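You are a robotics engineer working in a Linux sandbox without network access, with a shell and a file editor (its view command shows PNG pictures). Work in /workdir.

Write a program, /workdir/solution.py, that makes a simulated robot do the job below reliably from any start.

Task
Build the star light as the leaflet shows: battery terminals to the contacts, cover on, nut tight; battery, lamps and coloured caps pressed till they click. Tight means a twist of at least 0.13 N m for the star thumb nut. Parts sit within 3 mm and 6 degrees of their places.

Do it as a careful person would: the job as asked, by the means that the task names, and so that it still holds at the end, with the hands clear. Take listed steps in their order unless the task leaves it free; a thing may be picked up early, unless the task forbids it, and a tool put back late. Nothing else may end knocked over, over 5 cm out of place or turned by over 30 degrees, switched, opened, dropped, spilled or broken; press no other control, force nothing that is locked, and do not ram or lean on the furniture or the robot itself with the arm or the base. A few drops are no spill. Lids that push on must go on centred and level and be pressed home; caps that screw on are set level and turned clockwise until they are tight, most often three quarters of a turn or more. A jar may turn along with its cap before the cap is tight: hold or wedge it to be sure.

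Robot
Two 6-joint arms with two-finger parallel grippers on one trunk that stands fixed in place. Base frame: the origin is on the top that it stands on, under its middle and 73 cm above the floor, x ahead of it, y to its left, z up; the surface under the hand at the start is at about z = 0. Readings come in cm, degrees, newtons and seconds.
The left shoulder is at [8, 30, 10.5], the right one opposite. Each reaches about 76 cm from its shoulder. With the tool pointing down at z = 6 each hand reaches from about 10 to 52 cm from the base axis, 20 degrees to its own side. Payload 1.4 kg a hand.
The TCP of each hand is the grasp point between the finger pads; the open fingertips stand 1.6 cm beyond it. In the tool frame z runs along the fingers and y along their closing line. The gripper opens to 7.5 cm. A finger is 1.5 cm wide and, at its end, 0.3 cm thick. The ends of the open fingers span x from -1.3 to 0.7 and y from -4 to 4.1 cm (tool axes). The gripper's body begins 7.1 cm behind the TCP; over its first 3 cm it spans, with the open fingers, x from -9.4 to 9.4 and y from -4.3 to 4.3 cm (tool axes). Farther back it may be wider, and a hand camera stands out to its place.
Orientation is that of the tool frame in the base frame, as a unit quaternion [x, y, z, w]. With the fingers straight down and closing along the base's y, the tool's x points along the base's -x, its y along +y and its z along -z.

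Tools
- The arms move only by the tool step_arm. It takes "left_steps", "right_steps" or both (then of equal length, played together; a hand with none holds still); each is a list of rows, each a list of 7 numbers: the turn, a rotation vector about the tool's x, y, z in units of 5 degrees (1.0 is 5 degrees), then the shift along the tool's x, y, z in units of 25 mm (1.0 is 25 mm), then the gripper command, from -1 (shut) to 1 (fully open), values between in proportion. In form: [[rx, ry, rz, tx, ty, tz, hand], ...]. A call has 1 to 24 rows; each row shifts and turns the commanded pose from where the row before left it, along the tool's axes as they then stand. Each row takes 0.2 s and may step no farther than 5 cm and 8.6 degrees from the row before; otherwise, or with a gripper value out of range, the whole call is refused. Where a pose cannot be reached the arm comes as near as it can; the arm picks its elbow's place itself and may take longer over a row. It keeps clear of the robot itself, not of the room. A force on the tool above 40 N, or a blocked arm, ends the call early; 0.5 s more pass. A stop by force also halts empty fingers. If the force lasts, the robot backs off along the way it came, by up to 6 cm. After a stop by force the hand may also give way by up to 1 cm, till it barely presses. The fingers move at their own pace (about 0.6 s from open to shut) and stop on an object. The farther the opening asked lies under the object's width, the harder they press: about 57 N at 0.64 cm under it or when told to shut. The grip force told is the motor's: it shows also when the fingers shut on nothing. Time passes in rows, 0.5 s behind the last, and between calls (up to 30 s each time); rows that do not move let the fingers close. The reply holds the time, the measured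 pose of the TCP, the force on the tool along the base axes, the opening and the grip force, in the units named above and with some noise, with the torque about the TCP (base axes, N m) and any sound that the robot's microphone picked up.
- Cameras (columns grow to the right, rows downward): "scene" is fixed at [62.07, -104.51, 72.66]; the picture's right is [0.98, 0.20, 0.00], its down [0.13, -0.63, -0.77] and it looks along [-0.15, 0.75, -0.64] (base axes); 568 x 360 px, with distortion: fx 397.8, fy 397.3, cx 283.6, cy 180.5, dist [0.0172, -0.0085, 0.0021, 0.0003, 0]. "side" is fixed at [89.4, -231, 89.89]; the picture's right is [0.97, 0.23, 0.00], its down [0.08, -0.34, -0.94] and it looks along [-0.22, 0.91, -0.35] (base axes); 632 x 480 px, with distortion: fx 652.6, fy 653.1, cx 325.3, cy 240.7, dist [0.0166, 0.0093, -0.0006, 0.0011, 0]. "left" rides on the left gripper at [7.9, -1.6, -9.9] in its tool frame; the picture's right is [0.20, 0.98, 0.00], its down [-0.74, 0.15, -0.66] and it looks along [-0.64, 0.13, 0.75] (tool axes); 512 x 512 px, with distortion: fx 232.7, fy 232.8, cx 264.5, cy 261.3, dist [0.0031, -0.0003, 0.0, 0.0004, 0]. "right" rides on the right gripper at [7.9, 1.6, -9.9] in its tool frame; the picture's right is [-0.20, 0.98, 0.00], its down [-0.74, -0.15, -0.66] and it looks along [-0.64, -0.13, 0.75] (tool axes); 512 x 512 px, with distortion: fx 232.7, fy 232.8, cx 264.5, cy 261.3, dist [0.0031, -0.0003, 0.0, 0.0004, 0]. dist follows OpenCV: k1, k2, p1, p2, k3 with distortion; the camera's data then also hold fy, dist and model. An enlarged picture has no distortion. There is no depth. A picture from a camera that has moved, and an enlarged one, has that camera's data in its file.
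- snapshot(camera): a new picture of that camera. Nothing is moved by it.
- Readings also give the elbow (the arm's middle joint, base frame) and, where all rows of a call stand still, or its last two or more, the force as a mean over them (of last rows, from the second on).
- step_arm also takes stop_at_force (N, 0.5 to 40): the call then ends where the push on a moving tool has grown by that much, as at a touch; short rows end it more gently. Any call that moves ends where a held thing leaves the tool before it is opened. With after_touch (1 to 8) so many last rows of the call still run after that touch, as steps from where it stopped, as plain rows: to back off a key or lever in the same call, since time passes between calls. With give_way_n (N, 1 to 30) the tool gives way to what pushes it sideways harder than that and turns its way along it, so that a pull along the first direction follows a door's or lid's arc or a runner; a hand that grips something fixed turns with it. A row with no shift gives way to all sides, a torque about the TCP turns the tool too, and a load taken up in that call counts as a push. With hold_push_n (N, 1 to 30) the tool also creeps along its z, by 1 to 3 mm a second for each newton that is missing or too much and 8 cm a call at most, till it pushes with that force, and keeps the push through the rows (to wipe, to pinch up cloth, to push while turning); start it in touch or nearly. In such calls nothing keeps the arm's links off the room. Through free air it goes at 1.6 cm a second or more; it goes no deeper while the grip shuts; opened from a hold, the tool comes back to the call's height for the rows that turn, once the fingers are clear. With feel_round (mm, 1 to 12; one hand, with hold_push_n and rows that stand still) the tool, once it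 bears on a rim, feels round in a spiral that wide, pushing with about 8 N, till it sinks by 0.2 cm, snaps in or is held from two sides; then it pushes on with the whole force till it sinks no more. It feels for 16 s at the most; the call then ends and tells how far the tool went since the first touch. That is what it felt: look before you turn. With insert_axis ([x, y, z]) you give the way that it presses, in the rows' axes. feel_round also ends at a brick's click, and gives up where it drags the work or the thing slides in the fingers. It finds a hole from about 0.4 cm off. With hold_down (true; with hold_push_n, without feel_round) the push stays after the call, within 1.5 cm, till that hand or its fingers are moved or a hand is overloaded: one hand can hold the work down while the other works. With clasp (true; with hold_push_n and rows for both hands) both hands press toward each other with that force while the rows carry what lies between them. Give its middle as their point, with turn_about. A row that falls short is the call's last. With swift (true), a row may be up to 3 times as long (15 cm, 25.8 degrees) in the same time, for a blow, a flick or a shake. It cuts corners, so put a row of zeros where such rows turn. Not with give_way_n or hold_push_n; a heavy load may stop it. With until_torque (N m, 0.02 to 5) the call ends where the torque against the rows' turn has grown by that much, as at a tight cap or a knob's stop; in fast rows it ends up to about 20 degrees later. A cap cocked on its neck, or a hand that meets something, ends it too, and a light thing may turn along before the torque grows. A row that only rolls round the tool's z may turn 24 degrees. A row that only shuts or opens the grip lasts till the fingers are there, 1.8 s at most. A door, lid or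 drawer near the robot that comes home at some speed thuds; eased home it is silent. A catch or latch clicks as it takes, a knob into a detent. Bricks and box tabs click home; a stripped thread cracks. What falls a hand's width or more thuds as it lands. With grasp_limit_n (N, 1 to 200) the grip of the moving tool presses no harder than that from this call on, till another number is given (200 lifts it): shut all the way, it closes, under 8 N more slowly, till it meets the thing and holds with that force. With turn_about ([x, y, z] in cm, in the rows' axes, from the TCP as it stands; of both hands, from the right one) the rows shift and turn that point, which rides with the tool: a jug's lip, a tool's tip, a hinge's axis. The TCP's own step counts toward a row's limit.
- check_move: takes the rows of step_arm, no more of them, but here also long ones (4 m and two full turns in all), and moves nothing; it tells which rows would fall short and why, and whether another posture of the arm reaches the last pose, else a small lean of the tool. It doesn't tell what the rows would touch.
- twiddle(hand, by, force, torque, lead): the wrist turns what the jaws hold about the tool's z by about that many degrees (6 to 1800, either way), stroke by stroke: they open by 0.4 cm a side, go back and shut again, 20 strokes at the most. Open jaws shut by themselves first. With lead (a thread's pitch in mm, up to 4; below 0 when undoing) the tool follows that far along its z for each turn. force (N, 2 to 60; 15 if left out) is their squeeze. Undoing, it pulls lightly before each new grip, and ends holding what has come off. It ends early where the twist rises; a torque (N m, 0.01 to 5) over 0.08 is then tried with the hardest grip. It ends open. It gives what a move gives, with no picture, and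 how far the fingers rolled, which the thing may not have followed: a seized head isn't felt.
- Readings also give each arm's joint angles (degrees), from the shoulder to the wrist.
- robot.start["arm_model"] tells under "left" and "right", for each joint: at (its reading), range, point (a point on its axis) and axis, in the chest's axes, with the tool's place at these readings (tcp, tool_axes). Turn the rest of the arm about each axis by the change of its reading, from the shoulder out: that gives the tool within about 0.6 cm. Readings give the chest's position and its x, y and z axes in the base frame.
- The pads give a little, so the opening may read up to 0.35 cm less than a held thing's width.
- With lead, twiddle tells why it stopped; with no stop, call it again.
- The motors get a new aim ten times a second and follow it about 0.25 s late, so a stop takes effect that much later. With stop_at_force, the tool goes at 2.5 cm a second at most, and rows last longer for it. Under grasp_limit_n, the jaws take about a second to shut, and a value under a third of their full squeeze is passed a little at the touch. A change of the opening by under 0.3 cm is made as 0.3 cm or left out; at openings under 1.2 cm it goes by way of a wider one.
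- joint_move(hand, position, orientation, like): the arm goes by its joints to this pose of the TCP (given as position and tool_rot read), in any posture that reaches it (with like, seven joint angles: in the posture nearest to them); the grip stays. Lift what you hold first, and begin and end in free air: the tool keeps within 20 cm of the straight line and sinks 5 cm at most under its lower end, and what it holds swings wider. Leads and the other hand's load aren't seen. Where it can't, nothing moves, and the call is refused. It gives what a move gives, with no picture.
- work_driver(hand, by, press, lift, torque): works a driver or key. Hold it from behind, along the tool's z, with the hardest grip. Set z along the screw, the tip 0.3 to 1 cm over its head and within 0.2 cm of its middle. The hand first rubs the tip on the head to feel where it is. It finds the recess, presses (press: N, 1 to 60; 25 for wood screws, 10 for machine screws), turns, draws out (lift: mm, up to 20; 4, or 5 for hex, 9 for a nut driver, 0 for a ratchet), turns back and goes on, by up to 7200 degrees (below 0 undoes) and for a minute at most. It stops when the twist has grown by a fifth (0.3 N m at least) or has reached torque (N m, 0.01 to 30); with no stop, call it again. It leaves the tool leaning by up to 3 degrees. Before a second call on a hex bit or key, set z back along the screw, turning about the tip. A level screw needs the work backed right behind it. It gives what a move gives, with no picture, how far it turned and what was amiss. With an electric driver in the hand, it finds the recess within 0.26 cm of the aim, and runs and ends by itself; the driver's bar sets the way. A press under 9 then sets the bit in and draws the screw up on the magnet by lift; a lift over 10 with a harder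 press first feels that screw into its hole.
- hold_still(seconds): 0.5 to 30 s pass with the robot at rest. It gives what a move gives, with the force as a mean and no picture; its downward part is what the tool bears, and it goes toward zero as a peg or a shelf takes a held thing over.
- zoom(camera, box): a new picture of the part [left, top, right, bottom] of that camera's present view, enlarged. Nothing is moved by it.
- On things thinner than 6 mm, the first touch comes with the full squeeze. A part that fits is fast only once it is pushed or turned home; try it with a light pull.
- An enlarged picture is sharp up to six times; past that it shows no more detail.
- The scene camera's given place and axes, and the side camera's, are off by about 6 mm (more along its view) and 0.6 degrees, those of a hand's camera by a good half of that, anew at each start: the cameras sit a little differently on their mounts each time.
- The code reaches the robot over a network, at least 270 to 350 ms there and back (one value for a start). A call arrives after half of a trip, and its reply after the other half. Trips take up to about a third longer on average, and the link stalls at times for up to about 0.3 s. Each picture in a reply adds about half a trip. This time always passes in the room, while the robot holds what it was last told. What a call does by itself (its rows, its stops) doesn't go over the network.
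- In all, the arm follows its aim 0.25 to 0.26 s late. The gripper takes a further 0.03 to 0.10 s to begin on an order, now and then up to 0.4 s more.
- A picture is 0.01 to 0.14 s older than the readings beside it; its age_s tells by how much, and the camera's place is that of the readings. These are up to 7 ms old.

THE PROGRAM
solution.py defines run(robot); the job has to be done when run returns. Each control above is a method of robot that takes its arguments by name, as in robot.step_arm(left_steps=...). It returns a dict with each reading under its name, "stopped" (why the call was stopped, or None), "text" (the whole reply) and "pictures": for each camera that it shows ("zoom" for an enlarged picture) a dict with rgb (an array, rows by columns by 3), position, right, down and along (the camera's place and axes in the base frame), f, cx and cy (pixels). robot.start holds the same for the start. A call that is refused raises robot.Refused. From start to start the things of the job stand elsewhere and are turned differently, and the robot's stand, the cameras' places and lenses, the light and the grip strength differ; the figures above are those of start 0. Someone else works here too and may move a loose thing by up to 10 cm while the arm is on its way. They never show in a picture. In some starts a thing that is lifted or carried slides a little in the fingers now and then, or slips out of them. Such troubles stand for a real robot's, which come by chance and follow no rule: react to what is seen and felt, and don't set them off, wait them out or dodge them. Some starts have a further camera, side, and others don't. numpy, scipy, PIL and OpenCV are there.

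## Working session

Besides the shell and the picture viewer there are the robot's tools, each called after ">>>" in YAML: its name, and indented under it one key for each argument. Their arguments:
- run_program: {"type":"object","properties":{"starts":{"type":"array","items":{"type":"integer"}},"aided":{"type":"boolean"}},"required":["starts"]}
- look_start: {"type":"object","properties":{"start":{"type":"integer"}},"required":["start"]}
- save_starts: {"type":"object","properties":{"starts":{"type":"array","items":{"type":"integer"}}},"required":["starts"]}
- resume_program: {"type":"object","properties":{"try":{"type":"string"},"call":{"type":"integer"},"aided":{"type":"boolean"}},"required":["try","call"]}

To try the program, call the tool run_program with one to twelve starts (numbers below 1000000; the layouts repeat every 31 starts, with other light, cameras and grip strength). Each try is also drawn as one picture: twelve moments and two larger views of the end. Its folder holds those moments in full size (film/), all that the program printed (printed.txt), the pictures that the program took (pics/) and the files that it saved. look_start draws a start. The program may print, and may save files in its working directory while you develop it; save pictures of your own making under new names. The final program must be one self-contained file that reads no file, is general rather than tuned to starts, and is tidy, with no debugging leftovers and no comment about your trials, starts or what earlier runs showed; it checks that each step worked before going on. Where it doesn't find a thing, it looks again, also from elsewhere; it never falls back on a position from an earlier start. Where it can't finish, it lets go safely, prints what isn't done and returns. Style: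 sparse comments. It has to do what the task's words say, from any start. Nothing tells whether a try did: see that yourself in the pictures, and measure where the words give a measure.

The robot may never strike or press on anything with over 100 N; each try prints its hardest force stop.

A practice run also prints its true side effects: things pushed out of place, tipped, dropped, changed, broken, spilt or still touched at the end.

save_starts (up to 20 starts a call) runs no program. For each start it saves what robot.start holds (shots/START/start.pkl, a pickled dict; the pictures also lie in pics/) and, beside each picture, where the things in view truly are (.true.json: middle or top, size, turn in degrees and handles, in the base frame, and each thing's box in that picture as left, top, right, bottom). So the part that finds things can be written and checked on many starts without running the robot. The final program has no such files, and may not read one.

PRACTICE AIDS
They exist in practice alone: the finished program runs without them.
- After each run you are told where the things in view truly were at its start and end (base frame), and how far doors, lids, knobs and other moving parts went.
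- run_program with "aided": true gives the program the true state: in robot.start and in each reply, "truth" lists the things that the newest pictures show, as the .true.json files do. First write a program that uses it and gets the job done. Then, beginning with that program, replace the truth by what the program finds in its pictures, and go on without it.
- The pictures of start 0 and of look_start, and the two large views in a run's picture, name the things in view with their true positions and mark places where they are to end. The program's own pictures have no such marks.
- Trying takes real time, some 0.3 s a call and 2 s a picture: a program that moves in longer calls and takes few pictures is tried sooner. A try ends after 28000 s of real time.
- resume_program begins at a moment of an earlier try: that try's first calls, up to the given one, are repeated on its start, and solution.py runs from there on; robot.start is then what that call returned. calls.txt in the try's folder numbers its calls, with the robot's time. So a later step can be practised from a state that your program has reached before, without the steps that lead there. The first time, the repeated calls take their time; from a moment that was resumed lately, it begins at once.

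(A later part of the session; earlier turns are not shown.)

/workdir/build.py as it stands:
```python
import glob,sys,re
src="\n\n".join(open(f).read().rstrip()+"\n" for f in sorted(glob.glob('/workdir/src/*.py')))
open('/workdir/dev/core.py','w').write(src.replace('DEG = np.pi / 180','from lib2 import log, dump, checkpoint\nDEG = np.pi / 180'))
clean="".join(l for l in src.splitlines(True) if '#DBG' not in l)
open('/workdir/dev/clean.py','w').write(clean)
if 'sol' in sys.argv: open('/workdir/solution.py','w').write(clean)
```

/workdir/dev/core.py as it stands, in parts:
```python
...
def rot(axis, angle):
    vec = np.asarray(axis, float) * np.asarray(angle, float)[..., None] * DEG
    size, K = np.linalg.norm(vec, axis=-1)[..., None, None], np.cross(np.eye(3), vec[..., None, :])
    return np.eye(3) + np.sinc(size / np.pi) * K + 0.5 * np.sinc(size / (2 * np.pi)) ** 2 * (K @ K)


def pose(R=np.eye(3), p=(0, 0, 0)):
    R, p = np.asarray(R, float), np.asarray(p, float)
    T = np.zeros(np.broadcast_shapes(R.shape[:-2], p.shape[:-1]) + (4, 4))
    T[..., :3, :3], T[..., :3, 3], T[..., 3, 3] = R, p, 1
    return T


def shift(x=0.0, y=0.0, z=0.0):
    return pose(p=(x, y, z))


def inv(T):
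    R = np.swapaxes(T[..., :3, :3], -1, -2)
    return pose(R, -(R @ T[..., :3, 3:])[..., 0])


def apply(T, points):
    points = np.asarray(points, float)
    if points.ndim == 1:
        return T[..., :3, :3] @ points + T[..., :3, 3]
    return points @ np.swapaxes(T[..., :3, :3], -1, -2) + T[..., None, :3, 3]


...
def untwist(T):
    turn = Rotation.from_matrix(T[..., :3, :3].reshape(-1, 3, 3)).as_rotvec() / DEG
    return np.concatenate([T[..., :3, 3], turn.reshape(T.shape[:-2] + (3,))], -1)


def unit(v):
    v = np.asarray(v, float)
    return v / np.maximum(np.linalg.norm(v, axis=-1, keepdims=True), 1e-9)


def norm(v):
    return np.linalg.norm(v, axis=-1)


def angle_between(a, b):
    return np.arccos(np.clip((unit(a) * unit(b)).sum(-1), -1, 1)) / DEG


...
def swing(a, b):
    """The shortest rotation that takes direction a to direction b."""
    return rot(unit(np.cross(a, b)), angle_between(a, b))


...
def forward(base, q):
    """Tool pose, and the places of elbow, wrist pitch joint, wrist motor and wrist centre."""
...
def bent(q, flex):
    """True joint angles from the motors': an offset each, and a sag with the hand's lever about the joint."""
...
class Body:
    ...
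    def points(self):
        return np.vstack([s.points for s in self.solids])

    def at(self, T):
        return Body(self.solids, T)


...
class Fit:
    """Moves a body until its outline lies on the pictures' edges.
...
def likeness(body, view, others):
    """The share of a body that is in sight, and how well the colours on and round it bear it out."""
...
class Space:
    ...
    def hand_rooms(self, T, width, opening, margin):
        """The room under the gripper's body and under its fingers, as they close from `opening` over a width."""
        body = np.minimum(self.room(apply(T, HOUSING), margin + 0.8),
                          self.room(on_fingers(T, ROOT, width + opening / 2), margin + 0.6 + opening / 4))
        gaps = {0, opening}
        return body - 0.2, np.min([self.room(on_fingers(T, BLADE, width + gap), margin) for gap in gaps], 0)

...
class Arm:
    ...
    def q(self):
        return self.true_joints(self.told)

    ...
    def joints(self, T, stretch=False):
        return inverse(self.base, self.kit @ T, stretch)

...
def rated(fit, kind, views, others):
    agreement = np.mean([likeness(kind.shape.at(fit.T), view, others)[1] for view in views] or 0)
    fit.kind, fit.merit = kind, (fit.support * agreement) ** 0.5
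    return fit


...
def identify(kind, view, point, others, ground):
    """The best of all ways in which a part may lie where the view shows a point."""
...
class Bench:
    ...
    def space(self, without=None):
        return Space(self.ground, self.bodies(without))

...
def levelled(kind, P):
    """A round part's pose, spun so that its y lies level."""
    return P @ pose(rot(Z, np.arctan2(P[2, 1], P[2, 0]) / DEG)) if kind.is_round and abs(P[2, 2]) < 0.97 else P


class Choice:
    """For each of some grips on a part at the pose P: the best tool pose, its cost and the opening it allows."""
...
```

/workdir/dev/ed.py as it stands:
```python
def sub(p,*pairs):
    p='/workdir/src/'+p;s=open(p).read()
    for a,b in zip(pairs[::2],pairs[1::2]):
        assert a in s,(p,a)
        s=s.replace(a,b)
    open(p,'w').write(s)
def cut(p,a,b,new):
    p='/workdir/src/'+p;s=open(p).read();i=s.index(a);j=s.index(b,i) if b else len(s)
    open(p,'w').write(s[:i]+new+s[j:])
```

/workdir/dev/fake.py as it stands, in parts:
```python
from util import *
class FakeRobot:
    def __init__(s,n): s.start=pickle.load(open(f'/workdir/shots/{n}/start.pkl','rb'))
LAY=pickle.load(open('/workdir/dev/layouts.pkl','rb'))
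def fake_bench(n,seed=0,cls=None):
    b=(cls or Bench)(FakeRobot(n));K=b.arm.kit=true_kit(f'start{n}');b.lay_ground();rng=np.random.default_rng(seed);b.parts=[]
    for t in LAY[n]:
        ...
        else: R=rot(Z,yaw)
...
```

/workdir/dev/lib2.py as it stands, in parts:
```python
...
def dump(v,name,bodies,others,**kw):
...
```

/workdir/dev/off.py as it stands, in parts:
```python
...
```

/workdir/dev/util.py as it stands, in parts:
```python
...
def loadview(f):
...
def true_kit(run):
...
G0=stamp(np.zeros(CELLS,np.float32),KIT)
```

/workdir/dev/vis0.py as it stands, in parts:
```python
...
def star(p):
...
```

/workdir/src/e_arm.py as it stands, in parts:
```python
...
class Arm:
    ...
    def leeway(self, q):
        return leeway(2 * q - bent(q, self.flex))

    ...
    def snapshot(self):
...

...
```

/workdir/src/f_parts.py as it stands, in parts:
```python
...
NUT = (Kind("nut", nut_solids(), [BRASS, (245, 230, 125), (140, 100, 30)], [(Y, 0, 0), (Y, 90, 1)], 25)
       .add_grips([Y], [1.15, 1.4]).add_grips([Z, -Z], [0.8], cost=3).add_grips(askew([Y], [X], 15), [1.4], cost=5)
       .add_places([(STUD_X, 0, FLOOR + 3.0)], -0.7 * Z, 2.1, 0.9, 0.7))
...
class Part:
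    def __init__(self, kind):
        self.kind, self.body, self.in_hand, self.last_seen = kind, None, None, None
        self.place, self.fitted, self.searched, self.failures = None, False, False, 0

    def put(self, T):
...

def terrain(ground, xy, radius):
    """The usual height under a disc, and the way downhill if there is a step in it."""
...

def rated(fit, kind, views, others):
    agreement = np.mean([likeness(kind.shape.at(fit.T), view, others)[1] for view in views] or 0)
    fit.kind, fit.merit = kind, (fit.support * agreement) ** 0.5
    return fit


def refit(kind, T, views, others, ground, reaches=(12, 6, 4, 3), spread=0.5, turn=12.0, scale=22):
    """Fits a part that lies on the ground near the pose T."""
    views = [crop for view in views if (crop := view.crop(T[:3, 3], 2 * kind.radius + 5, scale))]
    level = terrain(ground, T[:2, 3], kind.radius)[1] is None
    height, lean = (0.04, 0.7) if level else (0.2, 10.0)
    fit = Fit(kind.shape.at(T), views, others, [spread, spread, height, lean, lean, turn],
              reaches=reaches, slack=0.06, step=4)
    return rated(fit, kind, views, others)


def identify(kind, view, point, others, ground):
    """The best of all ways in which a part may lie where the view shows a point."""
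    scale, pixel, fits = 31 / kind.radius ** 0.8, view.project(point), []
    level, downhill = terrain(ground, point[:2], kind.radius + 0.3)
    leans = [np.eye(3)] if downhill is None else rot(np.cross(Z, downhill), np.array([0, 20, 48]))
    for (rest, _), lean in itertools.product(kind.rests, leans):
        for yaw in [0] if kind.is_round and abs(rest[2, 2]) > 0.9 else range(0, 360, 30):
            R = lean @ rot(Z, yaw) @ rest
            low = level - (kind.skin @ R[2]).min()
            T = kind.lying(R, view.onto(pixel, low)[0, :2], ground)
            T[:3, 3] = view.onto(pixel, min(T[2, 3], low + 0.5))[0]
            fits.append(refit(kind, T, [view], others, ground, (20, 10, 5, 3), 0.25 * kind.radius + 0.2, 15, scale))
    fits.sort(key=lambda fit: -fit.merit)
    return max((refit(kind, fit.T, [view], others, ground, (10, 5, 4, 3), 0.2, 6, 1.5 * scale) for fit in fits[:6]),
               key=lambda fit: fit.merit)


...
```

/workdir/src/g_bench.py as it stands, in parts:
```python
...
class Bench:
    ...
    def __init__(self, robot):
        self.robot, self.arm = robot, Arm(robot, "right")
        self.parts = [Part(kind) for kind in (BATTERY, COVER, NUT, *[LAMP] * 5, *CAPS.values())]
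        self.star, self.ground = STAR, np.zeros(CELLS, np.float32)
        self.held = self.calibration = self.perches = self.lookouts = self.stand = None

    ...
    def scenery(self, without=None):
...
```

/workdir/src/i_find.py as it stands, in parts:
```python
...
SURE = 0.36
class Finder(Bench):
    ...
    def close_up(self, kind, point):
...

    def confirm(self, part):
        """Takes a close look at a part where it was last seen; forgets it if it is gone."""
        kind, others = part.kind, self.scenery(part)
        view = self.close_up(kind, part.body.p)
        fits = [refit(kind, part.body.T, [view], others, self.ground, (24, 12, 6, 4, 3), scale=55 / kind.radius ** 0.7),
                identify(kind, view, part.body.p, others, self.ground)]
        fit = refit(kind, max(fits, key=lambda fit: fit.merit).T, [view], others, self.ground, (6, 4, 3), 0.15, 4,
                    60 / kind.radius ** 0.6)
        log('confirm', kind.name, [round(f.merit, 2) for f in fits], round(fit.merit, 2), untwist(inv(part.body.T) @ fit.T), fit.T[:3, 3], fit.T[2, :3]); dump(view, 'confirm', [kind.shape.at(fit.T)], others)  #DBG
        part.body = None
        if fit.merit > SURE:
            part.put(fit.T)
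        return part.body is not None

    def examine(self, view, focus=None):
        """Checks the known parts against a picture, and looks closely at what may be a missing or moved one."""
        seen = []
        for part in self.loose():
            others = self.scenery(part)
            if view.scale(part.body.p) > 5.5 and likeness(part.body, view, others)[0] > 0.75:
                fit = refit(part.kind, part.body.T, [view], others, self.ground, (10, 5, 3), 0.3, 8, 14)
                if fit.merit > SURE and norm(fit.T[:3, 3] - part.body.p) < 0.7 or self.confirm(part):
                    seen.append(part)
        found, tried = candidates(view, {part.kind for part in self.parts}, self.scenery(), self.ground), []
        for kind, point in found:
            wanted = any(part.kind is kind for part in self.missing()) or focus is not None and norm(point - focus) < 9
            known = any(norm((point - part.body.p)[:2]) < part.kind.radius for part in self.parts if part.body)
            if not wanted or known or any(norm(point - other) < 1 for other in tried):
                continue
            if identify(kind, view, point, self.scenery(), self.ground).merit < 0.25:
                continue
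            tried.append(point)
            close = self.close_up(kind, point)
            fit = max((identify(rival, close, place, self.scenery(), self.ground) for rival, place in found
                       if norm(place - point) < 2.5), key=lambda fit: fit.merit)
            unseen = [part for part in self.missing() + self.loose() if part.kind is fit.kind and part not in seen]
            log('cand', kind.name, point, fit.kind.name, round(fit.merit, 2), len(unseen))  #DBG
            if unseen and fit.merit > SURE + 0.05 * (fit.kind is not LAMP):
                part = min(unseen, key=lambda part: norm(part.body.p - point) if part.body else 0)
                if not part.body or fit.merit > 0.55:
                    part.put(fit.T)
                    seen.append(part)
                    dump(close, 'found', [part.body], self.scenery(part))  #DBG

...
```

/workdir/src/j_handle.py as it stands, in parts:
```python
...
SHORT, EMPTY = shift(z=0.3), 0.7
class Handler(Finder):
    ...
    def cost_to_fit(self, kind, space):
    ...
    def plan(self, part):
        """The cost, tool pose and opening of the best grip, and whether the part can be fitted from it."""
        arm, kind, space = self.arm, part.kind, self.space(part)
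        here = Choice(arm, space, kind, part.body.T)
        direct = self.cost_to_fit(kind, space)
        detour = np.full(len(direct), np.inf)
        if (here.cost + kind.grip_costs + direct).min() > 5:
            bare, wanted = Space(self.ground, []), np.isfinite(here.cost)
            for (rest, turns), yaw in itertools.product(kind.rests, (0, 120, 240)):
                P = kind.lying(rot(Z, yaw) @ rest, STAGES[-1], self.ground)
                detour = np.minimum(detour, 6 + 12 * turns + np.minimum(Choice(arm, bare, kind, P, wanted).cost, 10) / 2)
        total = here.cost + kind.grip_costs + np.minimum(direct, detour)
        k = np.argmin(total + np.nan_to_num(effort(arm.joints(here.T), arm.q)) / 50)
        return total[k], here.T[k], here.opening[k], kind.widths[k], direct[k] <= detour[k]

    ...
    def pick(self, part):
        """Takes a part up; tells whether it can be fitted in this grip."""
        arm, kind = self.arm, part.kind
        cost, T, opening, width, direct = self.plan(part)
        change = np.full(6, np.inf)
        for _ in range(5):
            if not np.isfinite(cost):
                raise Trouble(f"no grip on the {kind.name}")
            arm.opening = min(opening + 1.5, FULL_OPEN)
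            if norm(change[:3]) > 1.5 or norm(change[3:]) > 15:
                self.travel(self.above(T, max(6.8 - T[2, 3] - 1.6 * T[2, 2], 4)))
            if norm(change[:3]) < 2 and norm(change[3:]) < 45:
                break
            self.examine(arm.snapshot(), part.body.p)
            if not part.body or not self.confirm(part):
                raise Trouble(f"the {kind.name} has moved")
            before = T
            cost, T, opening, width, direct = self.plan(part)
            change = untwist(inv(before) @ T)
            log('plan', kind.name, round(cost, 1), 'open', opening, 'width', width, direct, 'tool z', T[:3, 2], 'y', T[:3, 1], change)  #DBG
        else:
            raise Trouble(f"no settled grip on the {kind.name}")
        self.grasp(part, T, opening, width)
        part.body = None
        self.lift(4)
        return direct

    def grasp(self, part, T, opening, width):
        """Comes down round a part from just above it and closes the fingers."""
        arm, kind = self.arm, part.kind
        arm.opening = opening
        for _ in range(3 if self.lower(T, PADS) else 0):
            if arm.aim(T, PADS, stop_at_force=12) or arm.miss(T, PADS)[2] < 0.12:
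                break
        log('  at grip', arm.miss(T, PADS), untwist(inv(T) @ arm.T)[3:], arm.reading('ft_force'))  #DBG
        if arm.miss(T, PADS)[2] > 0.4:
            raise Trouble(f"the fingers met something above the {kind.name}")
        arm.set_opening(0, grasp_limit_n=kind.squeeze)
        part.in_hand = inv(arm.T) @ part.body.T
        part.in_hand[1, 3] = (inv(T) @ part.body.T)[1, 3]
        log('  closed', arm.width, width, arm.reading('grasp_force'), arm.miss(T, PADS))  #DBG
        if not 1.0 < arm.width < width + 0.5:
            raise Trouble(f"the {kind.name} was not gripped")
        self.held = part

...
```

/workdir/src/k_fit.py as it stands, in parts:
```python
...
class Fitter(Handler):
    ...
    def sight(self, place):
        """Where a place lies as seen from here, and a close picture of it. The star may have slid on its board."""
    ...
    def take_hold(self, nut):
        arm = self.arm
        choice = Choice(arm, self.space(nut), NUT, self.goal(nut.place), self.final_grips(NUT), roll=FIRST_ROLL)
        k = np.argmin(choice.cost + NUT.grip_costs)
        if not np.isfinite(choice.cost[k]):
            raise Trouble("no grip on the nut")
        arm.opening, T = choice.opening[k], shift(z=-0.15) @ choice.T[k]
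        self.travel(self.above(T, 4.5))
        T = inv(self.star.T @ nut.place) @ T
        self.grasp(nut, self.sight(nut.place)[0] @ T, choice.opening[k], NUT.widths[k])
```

```bash
cd /workdir; export OMP_NUM_THREADS=1; cat > dev/t29.py <<'E'
from off import *
rows=[]
for f in sorted(glob.glob('/workdir/runs/021_*/d*_confirm.pkl')):
    v=loadview(f);d=v.d;Tn=d['bodies'][0]
    cands=[(norm(T[:3,3]-Tn[:3,3]),i) for i,(n,T) in enumerate(d['parts']) if T is not None];i=min(cands)[1]
    kinds={k.name:k for k in (LAMP,NUT,BATTERY,COVER,*CAPS.values())};kind=kinds[d['parts'][i][0]];T0=d['parts'][i][1]
    others=[STAR,BOARD,STAND.at(inv(true_kit(f)))]+[kinds[n].shape.at(T) for j,(n,T) in enumerate(d['parts']) if T is not None and j!=i]
    out=[]
    def F(T,sig,reaches,scale):
        crop=v.crop(T[:3,3],2*kind.radius+5,scale)
        return rated(Fit(kind.shape.at(T),[crop],others,sig,reaches=reaches,slack=.06,step=4),kind,[crop],others)
    A=F(T0,[.2,.2,.15,1,1,2.5],(16,8,4,3),40/kind.radius**.8)
    B=identify(kind,v,T0[:3,3],others,G0)
    lk=likeness(kind.shape.at(A.T),v,others)[1]
    dA=(A.T[:3,3]-T0[:3,3]);dB=B.T[:3,3]-A.T[:3,3]
    print(f.split('_start')[1][:-12].ljust(9),kind.name[:6].ljust(6),'A %.2f s%.2f lk%.2f'%(A.merit,A.support,lk),dA,'%3.0f'%angle_between(T0[:3,2],A.T[:3,2]),'B %.2f'%B.merit,dB,'%3.0f'%angle_between(A.T[:3,2],B.T[:3,2]))
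E
python3 dev/t29.py > dev/t29.txt; wc -l dev/t29.txt; awk '$4+0<0.5 || $5+0<0.5' dev/t29.txt | sort -k4,4n | cut -c1-120 | awk 'NR%2==0 || NR<6' | head -40
```

```text
146 dev/t29.txt
12/d0341  red ca A 0.79 s0.75 lk0.83 [-0.09  0.08  0.11]   0 B 0.79 [-0.03 -0.    0.05]   0
12/d0355  red ca A 0.93 s0.96 lk0.90 [ 0.31 -0.18 -0.17]   1 B 0.86 [ 0.02 -0.03  0.11]   0
12/d0482  blue c A 0.86 s0.86 lk0.87 [-0.05  0.23 -0.09]   0 B 0.84 [-0.04  0.06  0.08]   1
12/d0521  pink c A 0.61 s0.46 lk0.80 [-0.11  0.13 -0.36]   0 B 0.39 [-0.81 -0.75  0.37]  17
12/d0530  pink c A 0.61 s0.47 lk0.78 [-0.08 -0.1  -0.37]   0 B 0.41 [-0.58 -0.55  0.35]  13
12/d0538  pink c A 0.61 s0.47 lk0.78 [ 0.03 -0.21 -0.42]   0 B 0.38 [-0.82 -0.81  0.41]  17
12/d0549  pink c A 0.41 s0.23 lk0.74 [ 0.02  0.02 -0.04]   0 B 0.41 [-0.01 -0.03  0.04]   2
12/d0565  pink c A 0.69 s0.57 lk0.84 [-0.   -0.23 -0.4 ]   0 B 0.43 [-0.79 -0.78  0.39]  17
12/d0576  pink c A 0.41 s0.22 lk0.75 [ 0.02  0.02 -0.03]   0 B 0.40 [-0.    0.01  0.03]   0
12/d0593  pink c A 0.65 s0.52 lk0.80 [ 0.01 -0.17 -0.39]   0 B 0.42 [-0.78 -0.76  0.38]  16
12/d0611  pink c A 0.63 s0.50 lk0.79 [ 0.06 -0.21 -0.4 ]   0 B 0.40 [-0.81 -0.79  0.4 ]  17
12/d0621  pink c A 0.63 s0.49 lk0.80 [ 0.05 -0.21 -0.35]   0 B 0.41 [-0.71 -0.7   0.34]  15
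12/d0637  pink c A 0.80 s0.82 lk0.78 [ 0.58 -0.29 -0.13]   5 B 0.81 [ 0.06 -0.1   0.09]   1
3/d0424   lamp   A 0.00 s0.43 lk0.00 [-0.05 -0.15 -0.02]   0 B 0.43 [-0.15  0.33  0.05]  41
3/d0479   blue c A 0.78 s0.70 lk0.87 [0.24 0.14 0.03]   0 B 0.77 [ 0.02  0.01 -0.  ]   0
3/d0631   nut    A 0.00 s0.00 lk0.00 [0. 0. 0.]   0 B 0.02 [-0.13 -0.32  0.08] 111
3/d0696   pink c A 0.55 s0.43 lk0.69 [ 0.37 -0.27  0.1 ]   1 B 0.53 [-0.03 -0.08  0.06]   0
3/d0718   pink c A 0.80 s0.74 lk0.87 [-0.16  0.14 -0.01]   1 B 0.80 [-0.01  0.    0.  ]   0
7/d0144   lamp   A 0.00 s0.00 lk0.00 [0. 0. 0.]   0 B 0.00 [ 0.   -0.    0.01] 165
7/d0410   pink c A 0.95 s0.96 lk0.94 [ 0.21 -0.42 -0.  ]   1 B 0.95 [ 0.02 -0.04  0.01]   0
7/d0518   red ca A 0.94 s0.95 lk0.93 [-0.22 -0.29 -0.06]   2 B 0.95 [-0.02 -0.03  0.04]   0
7/d0572   blue c A 0.69 s0.63 lk0.74 [-0.13  0.27  0.05]   1 B 0.68 [-0.01  0.03 -0.02]   1
9/d0467   red ca A 0.82 s0.83 lk0.80 [-0.01 -0.17 -0.07]   1 B 0.82 [-0.01 -0.03  0.01]   0
9/d0555   blue c A 0.91 s0.89 lk0.93 [0.7  0.14 0.02]   0 B 0.90 [ 0.07  0.02 -0.01]   0
3/d0151   lamp   A 0.02 s0.03 lk0.03 [ 0.19 -0.04 -0.04]   0 B 0.22 [-0.24  1.07  0.48] 108
9/d0122   batter A 0.21 s0.26 lk0.18 [ 0.12 -0.23 -0.19]   0 B 0.74 [ 0.3   0.35 -1.06] 118
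12/d0053  lamp   A 0.25 s0.19 lk0.33 [ 0.21  0.08 -0.02]   2 B 0.31 [ 0.35 -0.96 -0.04]  15
3/d0403   lamp   A 0.29 s0.25 lk0.34 [-0.02  0.05  0.02]   0 B 0.33 [ 0.05  0.14 -0.01]  15
3/d0376   lamp   A 0.30 s0.24 lk0.37 [-0.01 -0.06 -0.05]   0 B 0.28 [-0.14  0.02  0.05]  13
3/d0421   lamp   A 0.31 s0.28 lk0.33 [ 0.04 -0.03  0.01]   0 B 0.30 [-0.03  0.08 -0.01]  13
3/d0367   lamp   A 0.32 s0.29 lk0.36 [ 0.   -0.08 -0.04]   0 B 0.29 [-0.1   0.04  0.04]  14
3/d0339   lamp   A 0.33 s0.26 lk0.42 [-0.19  0.09 -0.14]   0 B 0.30 [-0.26 -0.05  0.14]  14
3/d0385   lamp   A 0.35 s0.30 lk0.42 [ 0.07 -0.03 -0.04]   0 B 0.36 [-0.04 -0.04  0.04]   0
9/d0373   lamp   A 0.36 s0.22 lk0.59 [-0.07 -0.01 -0.08]   1 B 0.33 [-0.05 -0.    0.08]   1
7/d0052   lamp   A 0.38 s0.38 lk0.39 [-0.1  -0.04  0.03]   1 B 0.39 [-0.14 -0.03 -0.03]   0
9/d0328   lamp   A 0.38 s0.24 lk0.59 [-0.06  0.02 -0.09]   1 B 0.34 [-0.05  0.    0.09]   1
7/d0037   lamp   A 0.39 s0.48 lk0.28 [-0.02  0.04 -0.04]   0 B 0.42 [-0.   -0.26  0.02] 177
9/d0351   lamp   A 0.40 s0.25 lk0.62 [-0.02  0.   -0.08]   0 B 0.37 [-0.04 -0.    0.07]   0
7/d0261   lamp   A 0.42 s0.34 lk0.52 [ 0.   -0.    0.01]   0 B 0.40 [ 0.   -0.   -0.01]   0
12/d0156  lamp   A 0.46 s0.49 lk0.43 [ 0.24 -0.04 -0.04]   1 B 0.45 [ 0.04 -0.04  0.05]   0
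```

```bash
cd /workdir; export OMP_NUM_THREADS=1; python3 - <<'E'
import sys;sys.path.insert(0,'dev')
from ed import *
cut('f_parts.py','def refit(','def identify','''def refit(kind, T, views, others, ground, reaches=(12, 6, 4, 3), spread=0.5, turn=12.0, scale=22, height=0.04):
    """Fits a part that lies on the ground near the pose T."""
    views = [crop for view in views if (crop := view.crop(T[:3, 3], 2 * kind.radius + 5, scale))]
    height, lean = (height, 0.7) if is_level(ground, kind, T) else (0.2, min(turn, 10.0))
    fit = Fit(kind.shape.at(T), views, others, [spread, spread, height, lean, lean, turn],
              reaches=reaches, slack=0.06, step=4)
    return rated(fit, kind, views, others)


''')
sub('f_parts.py','def rated(','''def is_level(ground, kind, T):
    return terrain(ground, T[:2, 3], kind.radius)[1] is None


def rated(''',
'self.place, self.fitted, self.searched, self.failures = None, False, False, 0\n','self.place, self.fitted, self.searched, self.failures, self.bad_grips = None, False, False, 0, []\n')
cut('i_find.py','    def confirm(','    def examine','''    def confirm(self, part):
        """Takes a close look at a part where it was last seen; forgets it if it is gone.

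        From a flat angle the look also shows by how much the arm is wrong about the table's height.
        """
        kind, others, T = part.kind, self.scenery(part), part.body.T
        view = self.close_up(kind, part.body.p)
        flat, scale = unit(view.T[:3, 3] - part.body.p)[2] < 0.6, 40 / kind.radius ** 0.8
        stayed = refit(kind, T, [view], others, self.ground, (16, 8, 4, 3), 0.2, 2.5, scale, 0.25 if flat else 0.04)
        moved = stayed if stayed.merit > 0.75 else identify(kind, view, part.body.p, others, self.ground)
        fit, part.body = moved if moved.merit > max(stayed.merit + 0.08, SURE - 0.04) else stayed, None
        log('confirm', kind.name, round(stayed.merit, 2), round(moved.merit, 2), untwist(inv(T) @ fit.T), fit.T[:3, 3], fit.T[2, :3]); dump(view, 'confirm', [kind.shape.at(fit.T)], others, start=T, kind=kind.name)  #DBG
        if fit.merit < 0.22:
            return False
        seen = refit(kind, fit.T, [view], others, self.ground, (6, 4, 3), 0.1, 2, 1.4 * scale).T
        self.sag = seen[2, 3] - T[2, 3] if flat and fit is stayed else 0.0
        part.put(shift(z=-self.sag) @ seen)
        return True

''')
sub('i_find.py','''            if not wanted or known or''','''            if not wanted or known or sum(norm((point - spot)[:2]) < 1.5 for spot in self.empty_spots) > 1:
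                continue
            if''','''if fit.merit > SURE and norm(fit.T[:3, 3] - part.body.p) < 0.7 or self.confirm(part):''','''if fit.merit > SURE - 0.06 and norm(fit.T[:3, 3] - part.body.p) < 0.7 or self.confirm(part):''')
sub('g_bench.py','''        self.held = self.calibration''','''        self.sag, self.empty_spots = 0.0, []
        self.held = self.calibration''')
sub('e_arm.py','''        return leeway(2 * q - bent(q, self.flex))''','''        """Degrees to the nearest joint's end; the wrist's distance from the mast counts alike."""
        from_mast = np.nan_to_num(norm(forward(self.base, q)[1][..., 1:, :2]).min(-1))
        return np.minimum(leeway(2 * q - bent(q, self.flex)), 4 * (from_mast - 9.7))''')
sub('j_handle.py','''        direct = self.cost_to_fit(kind, space)
''','''        for R in part.bad_grips:
            here.cost += 4 * (norm(untwist(pose(R.T @ here.T[:, :3, :3]))[:, 3:]) < 28)
        direct = self.cost_to_fit(kind, space)
''','''            self.examine(arm.snapshot(), part.body.p)
            if not part.body or not self.confirm(part):
                raise''','''            self.examine(arm.snapshot(), part.body.p)
            if not part.body or not self.confirm(part):
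                part.bad_grips.append(T[:3, :3])
                raise''',
'''        self.grasp(part, T, opening, width)
        part.body = None
''','''        part.bad_grips.append(T[:3, :3])
        self.grasp(part, T, opening, width, shift(z=self.sag))
        part.body, part.bad_grips = None, []
''',
'''    def grasp(self, part, T, opening, width):
        """Comes down round a part from just above it and closes the fingers."""
        arm, kind = self.arm, part.kind
''','''    def grasp(self, part, T, opening, width, error):
        """Comes down round a part from just above it and closes the fingers; `error` is what the last look showed."""
        arm, kind, T, P = self.arm, part.kind, error @ T, error @ part.body.T
''','''        part.in_hand = inv(arm.T) @ part.body.T
        part.in_hand[1, 3] = (inv(T) @ part.body.T)[1, 3]
''','''        part.in_hand = inv(arm.T) @ P
        part.in_hand[1, 3] = (inv(T) @ P)[1, 3]
''','''        if not 1.0 < arm.width < width + 0.5:
''','''        if arm.width < EMPTY and part.place is None:
            self.empty_spots.append(part.body.p)
            part.body = None
        if not 1.0 < arm.width < width + 0.5:
''')
sub('k_fit.py','''        T = inv(self.star.T @ nut.place) @ T
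        self.grasp(nut, self.sight(nut.place)[0] @ T, choice.opening[k], NUT.widths[k])''','''        T = inv(nut.body.T) @ T
        seen = self.sight(nut.place)[0]
        self.grasp(nut, nut.body.T @ T, choice.opening[k], NUT.widths[k], seen @ inv(nut.body.T))''')
E
python3 build.py; cat > dev/t20.py <<'E'
from fake import *
for n in sorted(LAY):
    b=fake_bench(n,cls=Builder);a=b.arm;out=[]
    for p in list(b.parts):
        c=b.plan(p)[0];base=apply(a.kit,p.body.p);r=norm((base-a.base)[:2])
        ax=a.kit[:3,:3]@p.body.T[:3,2]
        if c>11: out.append(f"{p.kind.name[:6]} c{c:.0f} r{r:.0f} kit{p.body.p[:2].round()} z{p.body.p[2]:.1f} ax{angle_between(ax,(base-a.base)*(1,1,0)):.0f}")
    print(n,' | '.join(out))
E
time python3 dev/t20.py
```

```text
0 green  c12 r66 kit[32. 10.] z2.8 ax102
1 pink c c11 r63 kit[32.  6.] z2.8 ax92
2 red ca c12 r65 kit[40. -4.] z1.9 ax85 | green  c14 r68 kit[33. 11.] z2.8 ax41 | lamp c13 r51 kit[-33.  15.] z1.7 ax120
3 
4 
6 lamp c19 r55 kit[-22.  20.] z0.8 ax45
7 lamp c14 r31 kit[-38. -11.] z0.8 ax134 | blue c c12 r65 kit[32.  8.] z2.8 ax91
8 blue c c16 r67 kit[31. 13.] z2.8 ax83
9 green  c17 r67 kit[32. 11.] z2.8 ax157
10 
11 lamp c12 r33 kit[-35.  -6.] z0.8 ax52 | red ca c17 r69 kit[38.  7.] z2.3 ax90 | lamp c13 r55 kit[-24.  21.] z0.8 ax91
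12 lamp c12 r54 kit[-31.  18.] z0.8 ax105 | pink c c13 r65 kit[30. 11.] z2.8 ax88
13 red ca c22 r70 kit[42.  7.] z1.9 ax41 | pink c c12 r63 kit[28. 14.] z2.8 ax71
14 lamp c22 r54 kit[-30.  18.] z0.8 ax40 | green  cinf r74 kit[43.  8.] z1.9 ax168 | lamp c12 r49 kit[-21.  15.] z1.7 ax101
15 lamp c16 r56 kit[-20.  22.] z0.8 ax89
16 red ca c13 r67 kit[41. -2.] z1.9 ax70 | lamp c16 r55 kit[-23.  21.] z0.8 ax113 | blue c c18 r66 kit[28. 14.] z2.8 ax69
17 lamp c13 r41 kit[-32.  15.] z1.7 ax103
18 cover c18 r55 kit[-34.  18.] z1.8 ax82 | pink c c12 r64 kit[22. 15.] z2.8 ax83
19 nut c12 r30 kit[-35. -10.] z1.1 ax127 | blue c c12 r69 kit[36.  9.] z2.3 ax62
20 green  c12 r71 kit[42.  3.] z1.9 ax151 | lamp c15 r30 kit[-39. -13.] z0.8 ax157
21 green  c12 r63 kit[26. 12.] z2.8 ax46 | yellow cinf r74 kit[42.  9.] z1.9 ax168
22 green  c12 r66 kit[32.  9.] z2.8 ax122
23 cover c17 r52 kit[-22.  18.] z1.9 ax77 | blue c c15 r69 kit[31. 15.] z2.8 ax112
24 lamp c13 r50 kit[-29.  15.] z1.7 ax100 | yellow c13 r67 kit[28. 15.] z2.8 ax63 | blue c c12 r70 kit[41.  4.] z1.9 ax135
25 red ca c14 r68 kit[31. 14.] z2.8 ax44
26 green  cinf r69 kit[32. 14.] z2.8 ax41 | pink c cinf r70 kit[40.  4.] z1.9 ax48
27 lamp c15 r49 kit[-27.  19.] z0.8 ax88
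28 yellow c12 r62 kit[34.  6.] z2.8 ax95
29 green  c13 r67 kit[28. 15.] z2.8 ax38 | lamp c11 r26 kit[-35. -14.] z1.0 ax65 | pink c cinf r72 kit[42.  6.] z1.9 ax11
30 lamp c13 r49 kit[-18.  15.] z1.7 ax58 | pink c cinf r68 kit[33. 12.] z2.8 ax58
real	2m59.234s
user	2m55.726s
sys	0m2.678s
```

```bash
cd /workdir; export OMP_NUM_THREADS=1; cat > dev/t30.py <<'E'
from fake import *
import core
def grips(kind,asks,heights,depths,step=7.5):
    G=[];W=[];tag=[]
    for a in asks:
        c=rot(X,a)@Y;ext=kind.shape.points@c
        for h in heights if abs(a)<35 else [None]:
            for dp in depths:
                touched=[kind.shape.points[np.abs(ext-e)<.02].mean(0) for e in (ext.min(),ext.max())]
                mid=np.mean(touched,0) if h is None else h*Z
                ang=np.arange(0,360,step)
                G.append(pose(swing(Y,c)@rot(Y,ang),mid)@shift(z=-dp));W+=[np.ptp(ext)]*len(ang);tag+=[(a,h,dp)]*len(ang)
    return np.vstack(G),np.array(W),tag
for n in (13,14,21,26,29,30,16,9,11,8):
    b=fake_bench(n,cls=Builder);a=b.arm
    caps=sorted([p for p in b.parts if 'cap' in p.kind.name],key=lambda p:norm((apply(a.kit,p.body.p)-a.base)[:2]))
    b.parts=caps
    while len(b.parts)>2: b.parts.pop(0)
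    for p in list(b.parts):
        r=norm((apply(a.kit,p.body.p)-a.base)[:2])
        if r>66.5:
            sp=b.space(p);c0=(Choice(a,sp,p.kind,p.body.T).cost+p.kind.grip_costs).min()
            G,W,tag=grips(p.kind,(0,15,-15,30,-30,45,-45,60,-60,75,-75),(-1.6,-.4,.9),(1.1,))
            T=levelled(p.kind,p.body.T)@pose(rot(Z,np.arange(0,360,5)))@G[:,None]
            ok=(T[...,2,2]<-.2)&(np.abs(T[...,2,1])<.85);at=np.argwhere(ok);q=a.joints(T[ok]);lw=a.leeway(q);at,q,lw=at[lw>1.5],q[lw>1.5],lw[lw>1.5];P=T[tuple(at.T)]
            br,fr=sp.hand_rooms(P,W[at[:,0]],.7,.2);g=np.nonzero((br>.1)&(fr>.1))[0]
            s=f'{n} {p.kind.name} r{r:.1f} now {c0:.1f} wide {len(g)}'
            for ask in (0,15,30,45,60,75):
                gg=[k for k in g if abs(tag[at[k,0]][0])==ask]
                if gg:
                    k=max(gg,key=lambda k:min(br[k],1)+min(fr[k],.5)+min(lw[k],12)/12-abs(P[k,2,1]))
                    s+=f'\n     {len(gg)} {tag[at[k,0]]} tilt{np.degrees(np.arccos(-P[k,2,2])):.0f} yz{P[k,2,1]:.2f} lw{lw[k]:.0f} br{br[k]:.1f} fr{fr[k]:.1f} W{W[at[k,0]]:.1f}' if c0>11 else ''
            print(s)
        b.parts.remove(p)
E
time python3 dev/t30.py
```

```text
13 red cap r70.0 now 15.5 wide 13
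     6 (0, -1.6, 1.1) tilt50 yz0.42 lw15 br1.9 fr0.2 W3.8
     3 (-15, -1.6, 1.1) tilt51 yz0.25 lw10 br1.0 fr0.5 W4.6
     4 (-30, -1.6, 1.1) tilt51 yz0.15 lw10 br0.7 fr0.8 W5.0
14 green cap r74.0 now inf wide 0
21 yellow cap r73.8 now inf wide 0
26 green cap r69.1 now 8.4 wide 47
26 pink cap r69.5 now inf wide 4
     1 (0, -1.6, 1.1) tilt50 yz-0.42 lw12 br0.9 fr0.2 W3.8
     1 (15, -1.6, 1.1) tilt51 yz-0.25 lw7 br0.4 fr0.5 W4.6
     2 (30, -1.6, 1.1) tilt51 yz-0.15 lw13 br0.4 fr0.8 W5.0
29 green cap r66.7 now 3.5 wide 109
29 pink cap r71.7 now inf wide 5
     3 (0, -1.6, 1.1) tilt54 yz0.26 lw13 br0.1 fr0.6 W3.8
     2 (15, -0.4, 1.1) tilt57 yz0.41 lw16 br0.2 fr0.1 W4.6
30 pink cap r68.1 now 6.9 wide 61
16 red cap r67.0 now 7.0 wide 63
9 green cap r66.9 now 2.0 wide 164
11 red cap r68.7 now 4.7 wide 196
8 blue cap r67.4 now 6.4 wide 81
real	0m3.903s
user	0m3.635s
sys	0m0.243s
```

```bash
cd /workdir && wc -l src/*.py && cat solution.py && ls runs | tail -20
```

```text
  144 src/a_geometry.py
  142 src/b_models.py
  279 src/c_vision.py
   87 src/d_space.py
  191 src/e_arm.py
  166 src/f_parts.py
  128 src/g_bench.py
   41 src/h_plan.py
  102 src/i_find.py
  189 src/j_handle.py
  208 src/k_fit.py
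   67 src/l_job.py
 1744 total
import sys; sys.path.insert(0,'/workdir/dev')
from exp import *
def run(robot):
    robot=Rec(robot);b=robot.bench=Builder(robot)
    b.park_other_arm();b.calibrate();b.survey(lambda: not b.missing());checkpoint(b,'surveyed')
    for g in (b.parts[3:8],b.parts[8:]): b.complete(g)
    print([p.kind.name for p in b.parts if not p.fitted])
009_start8
010_start12
010_start20
010_start7
011_start20
011_start7
012_start7
013_start7
014_start7
015_start7
016_start7
017_start7
018_start7
019_start7
020_start12
020_start7
021_start12
021_start3
021_start7
021_start9
```

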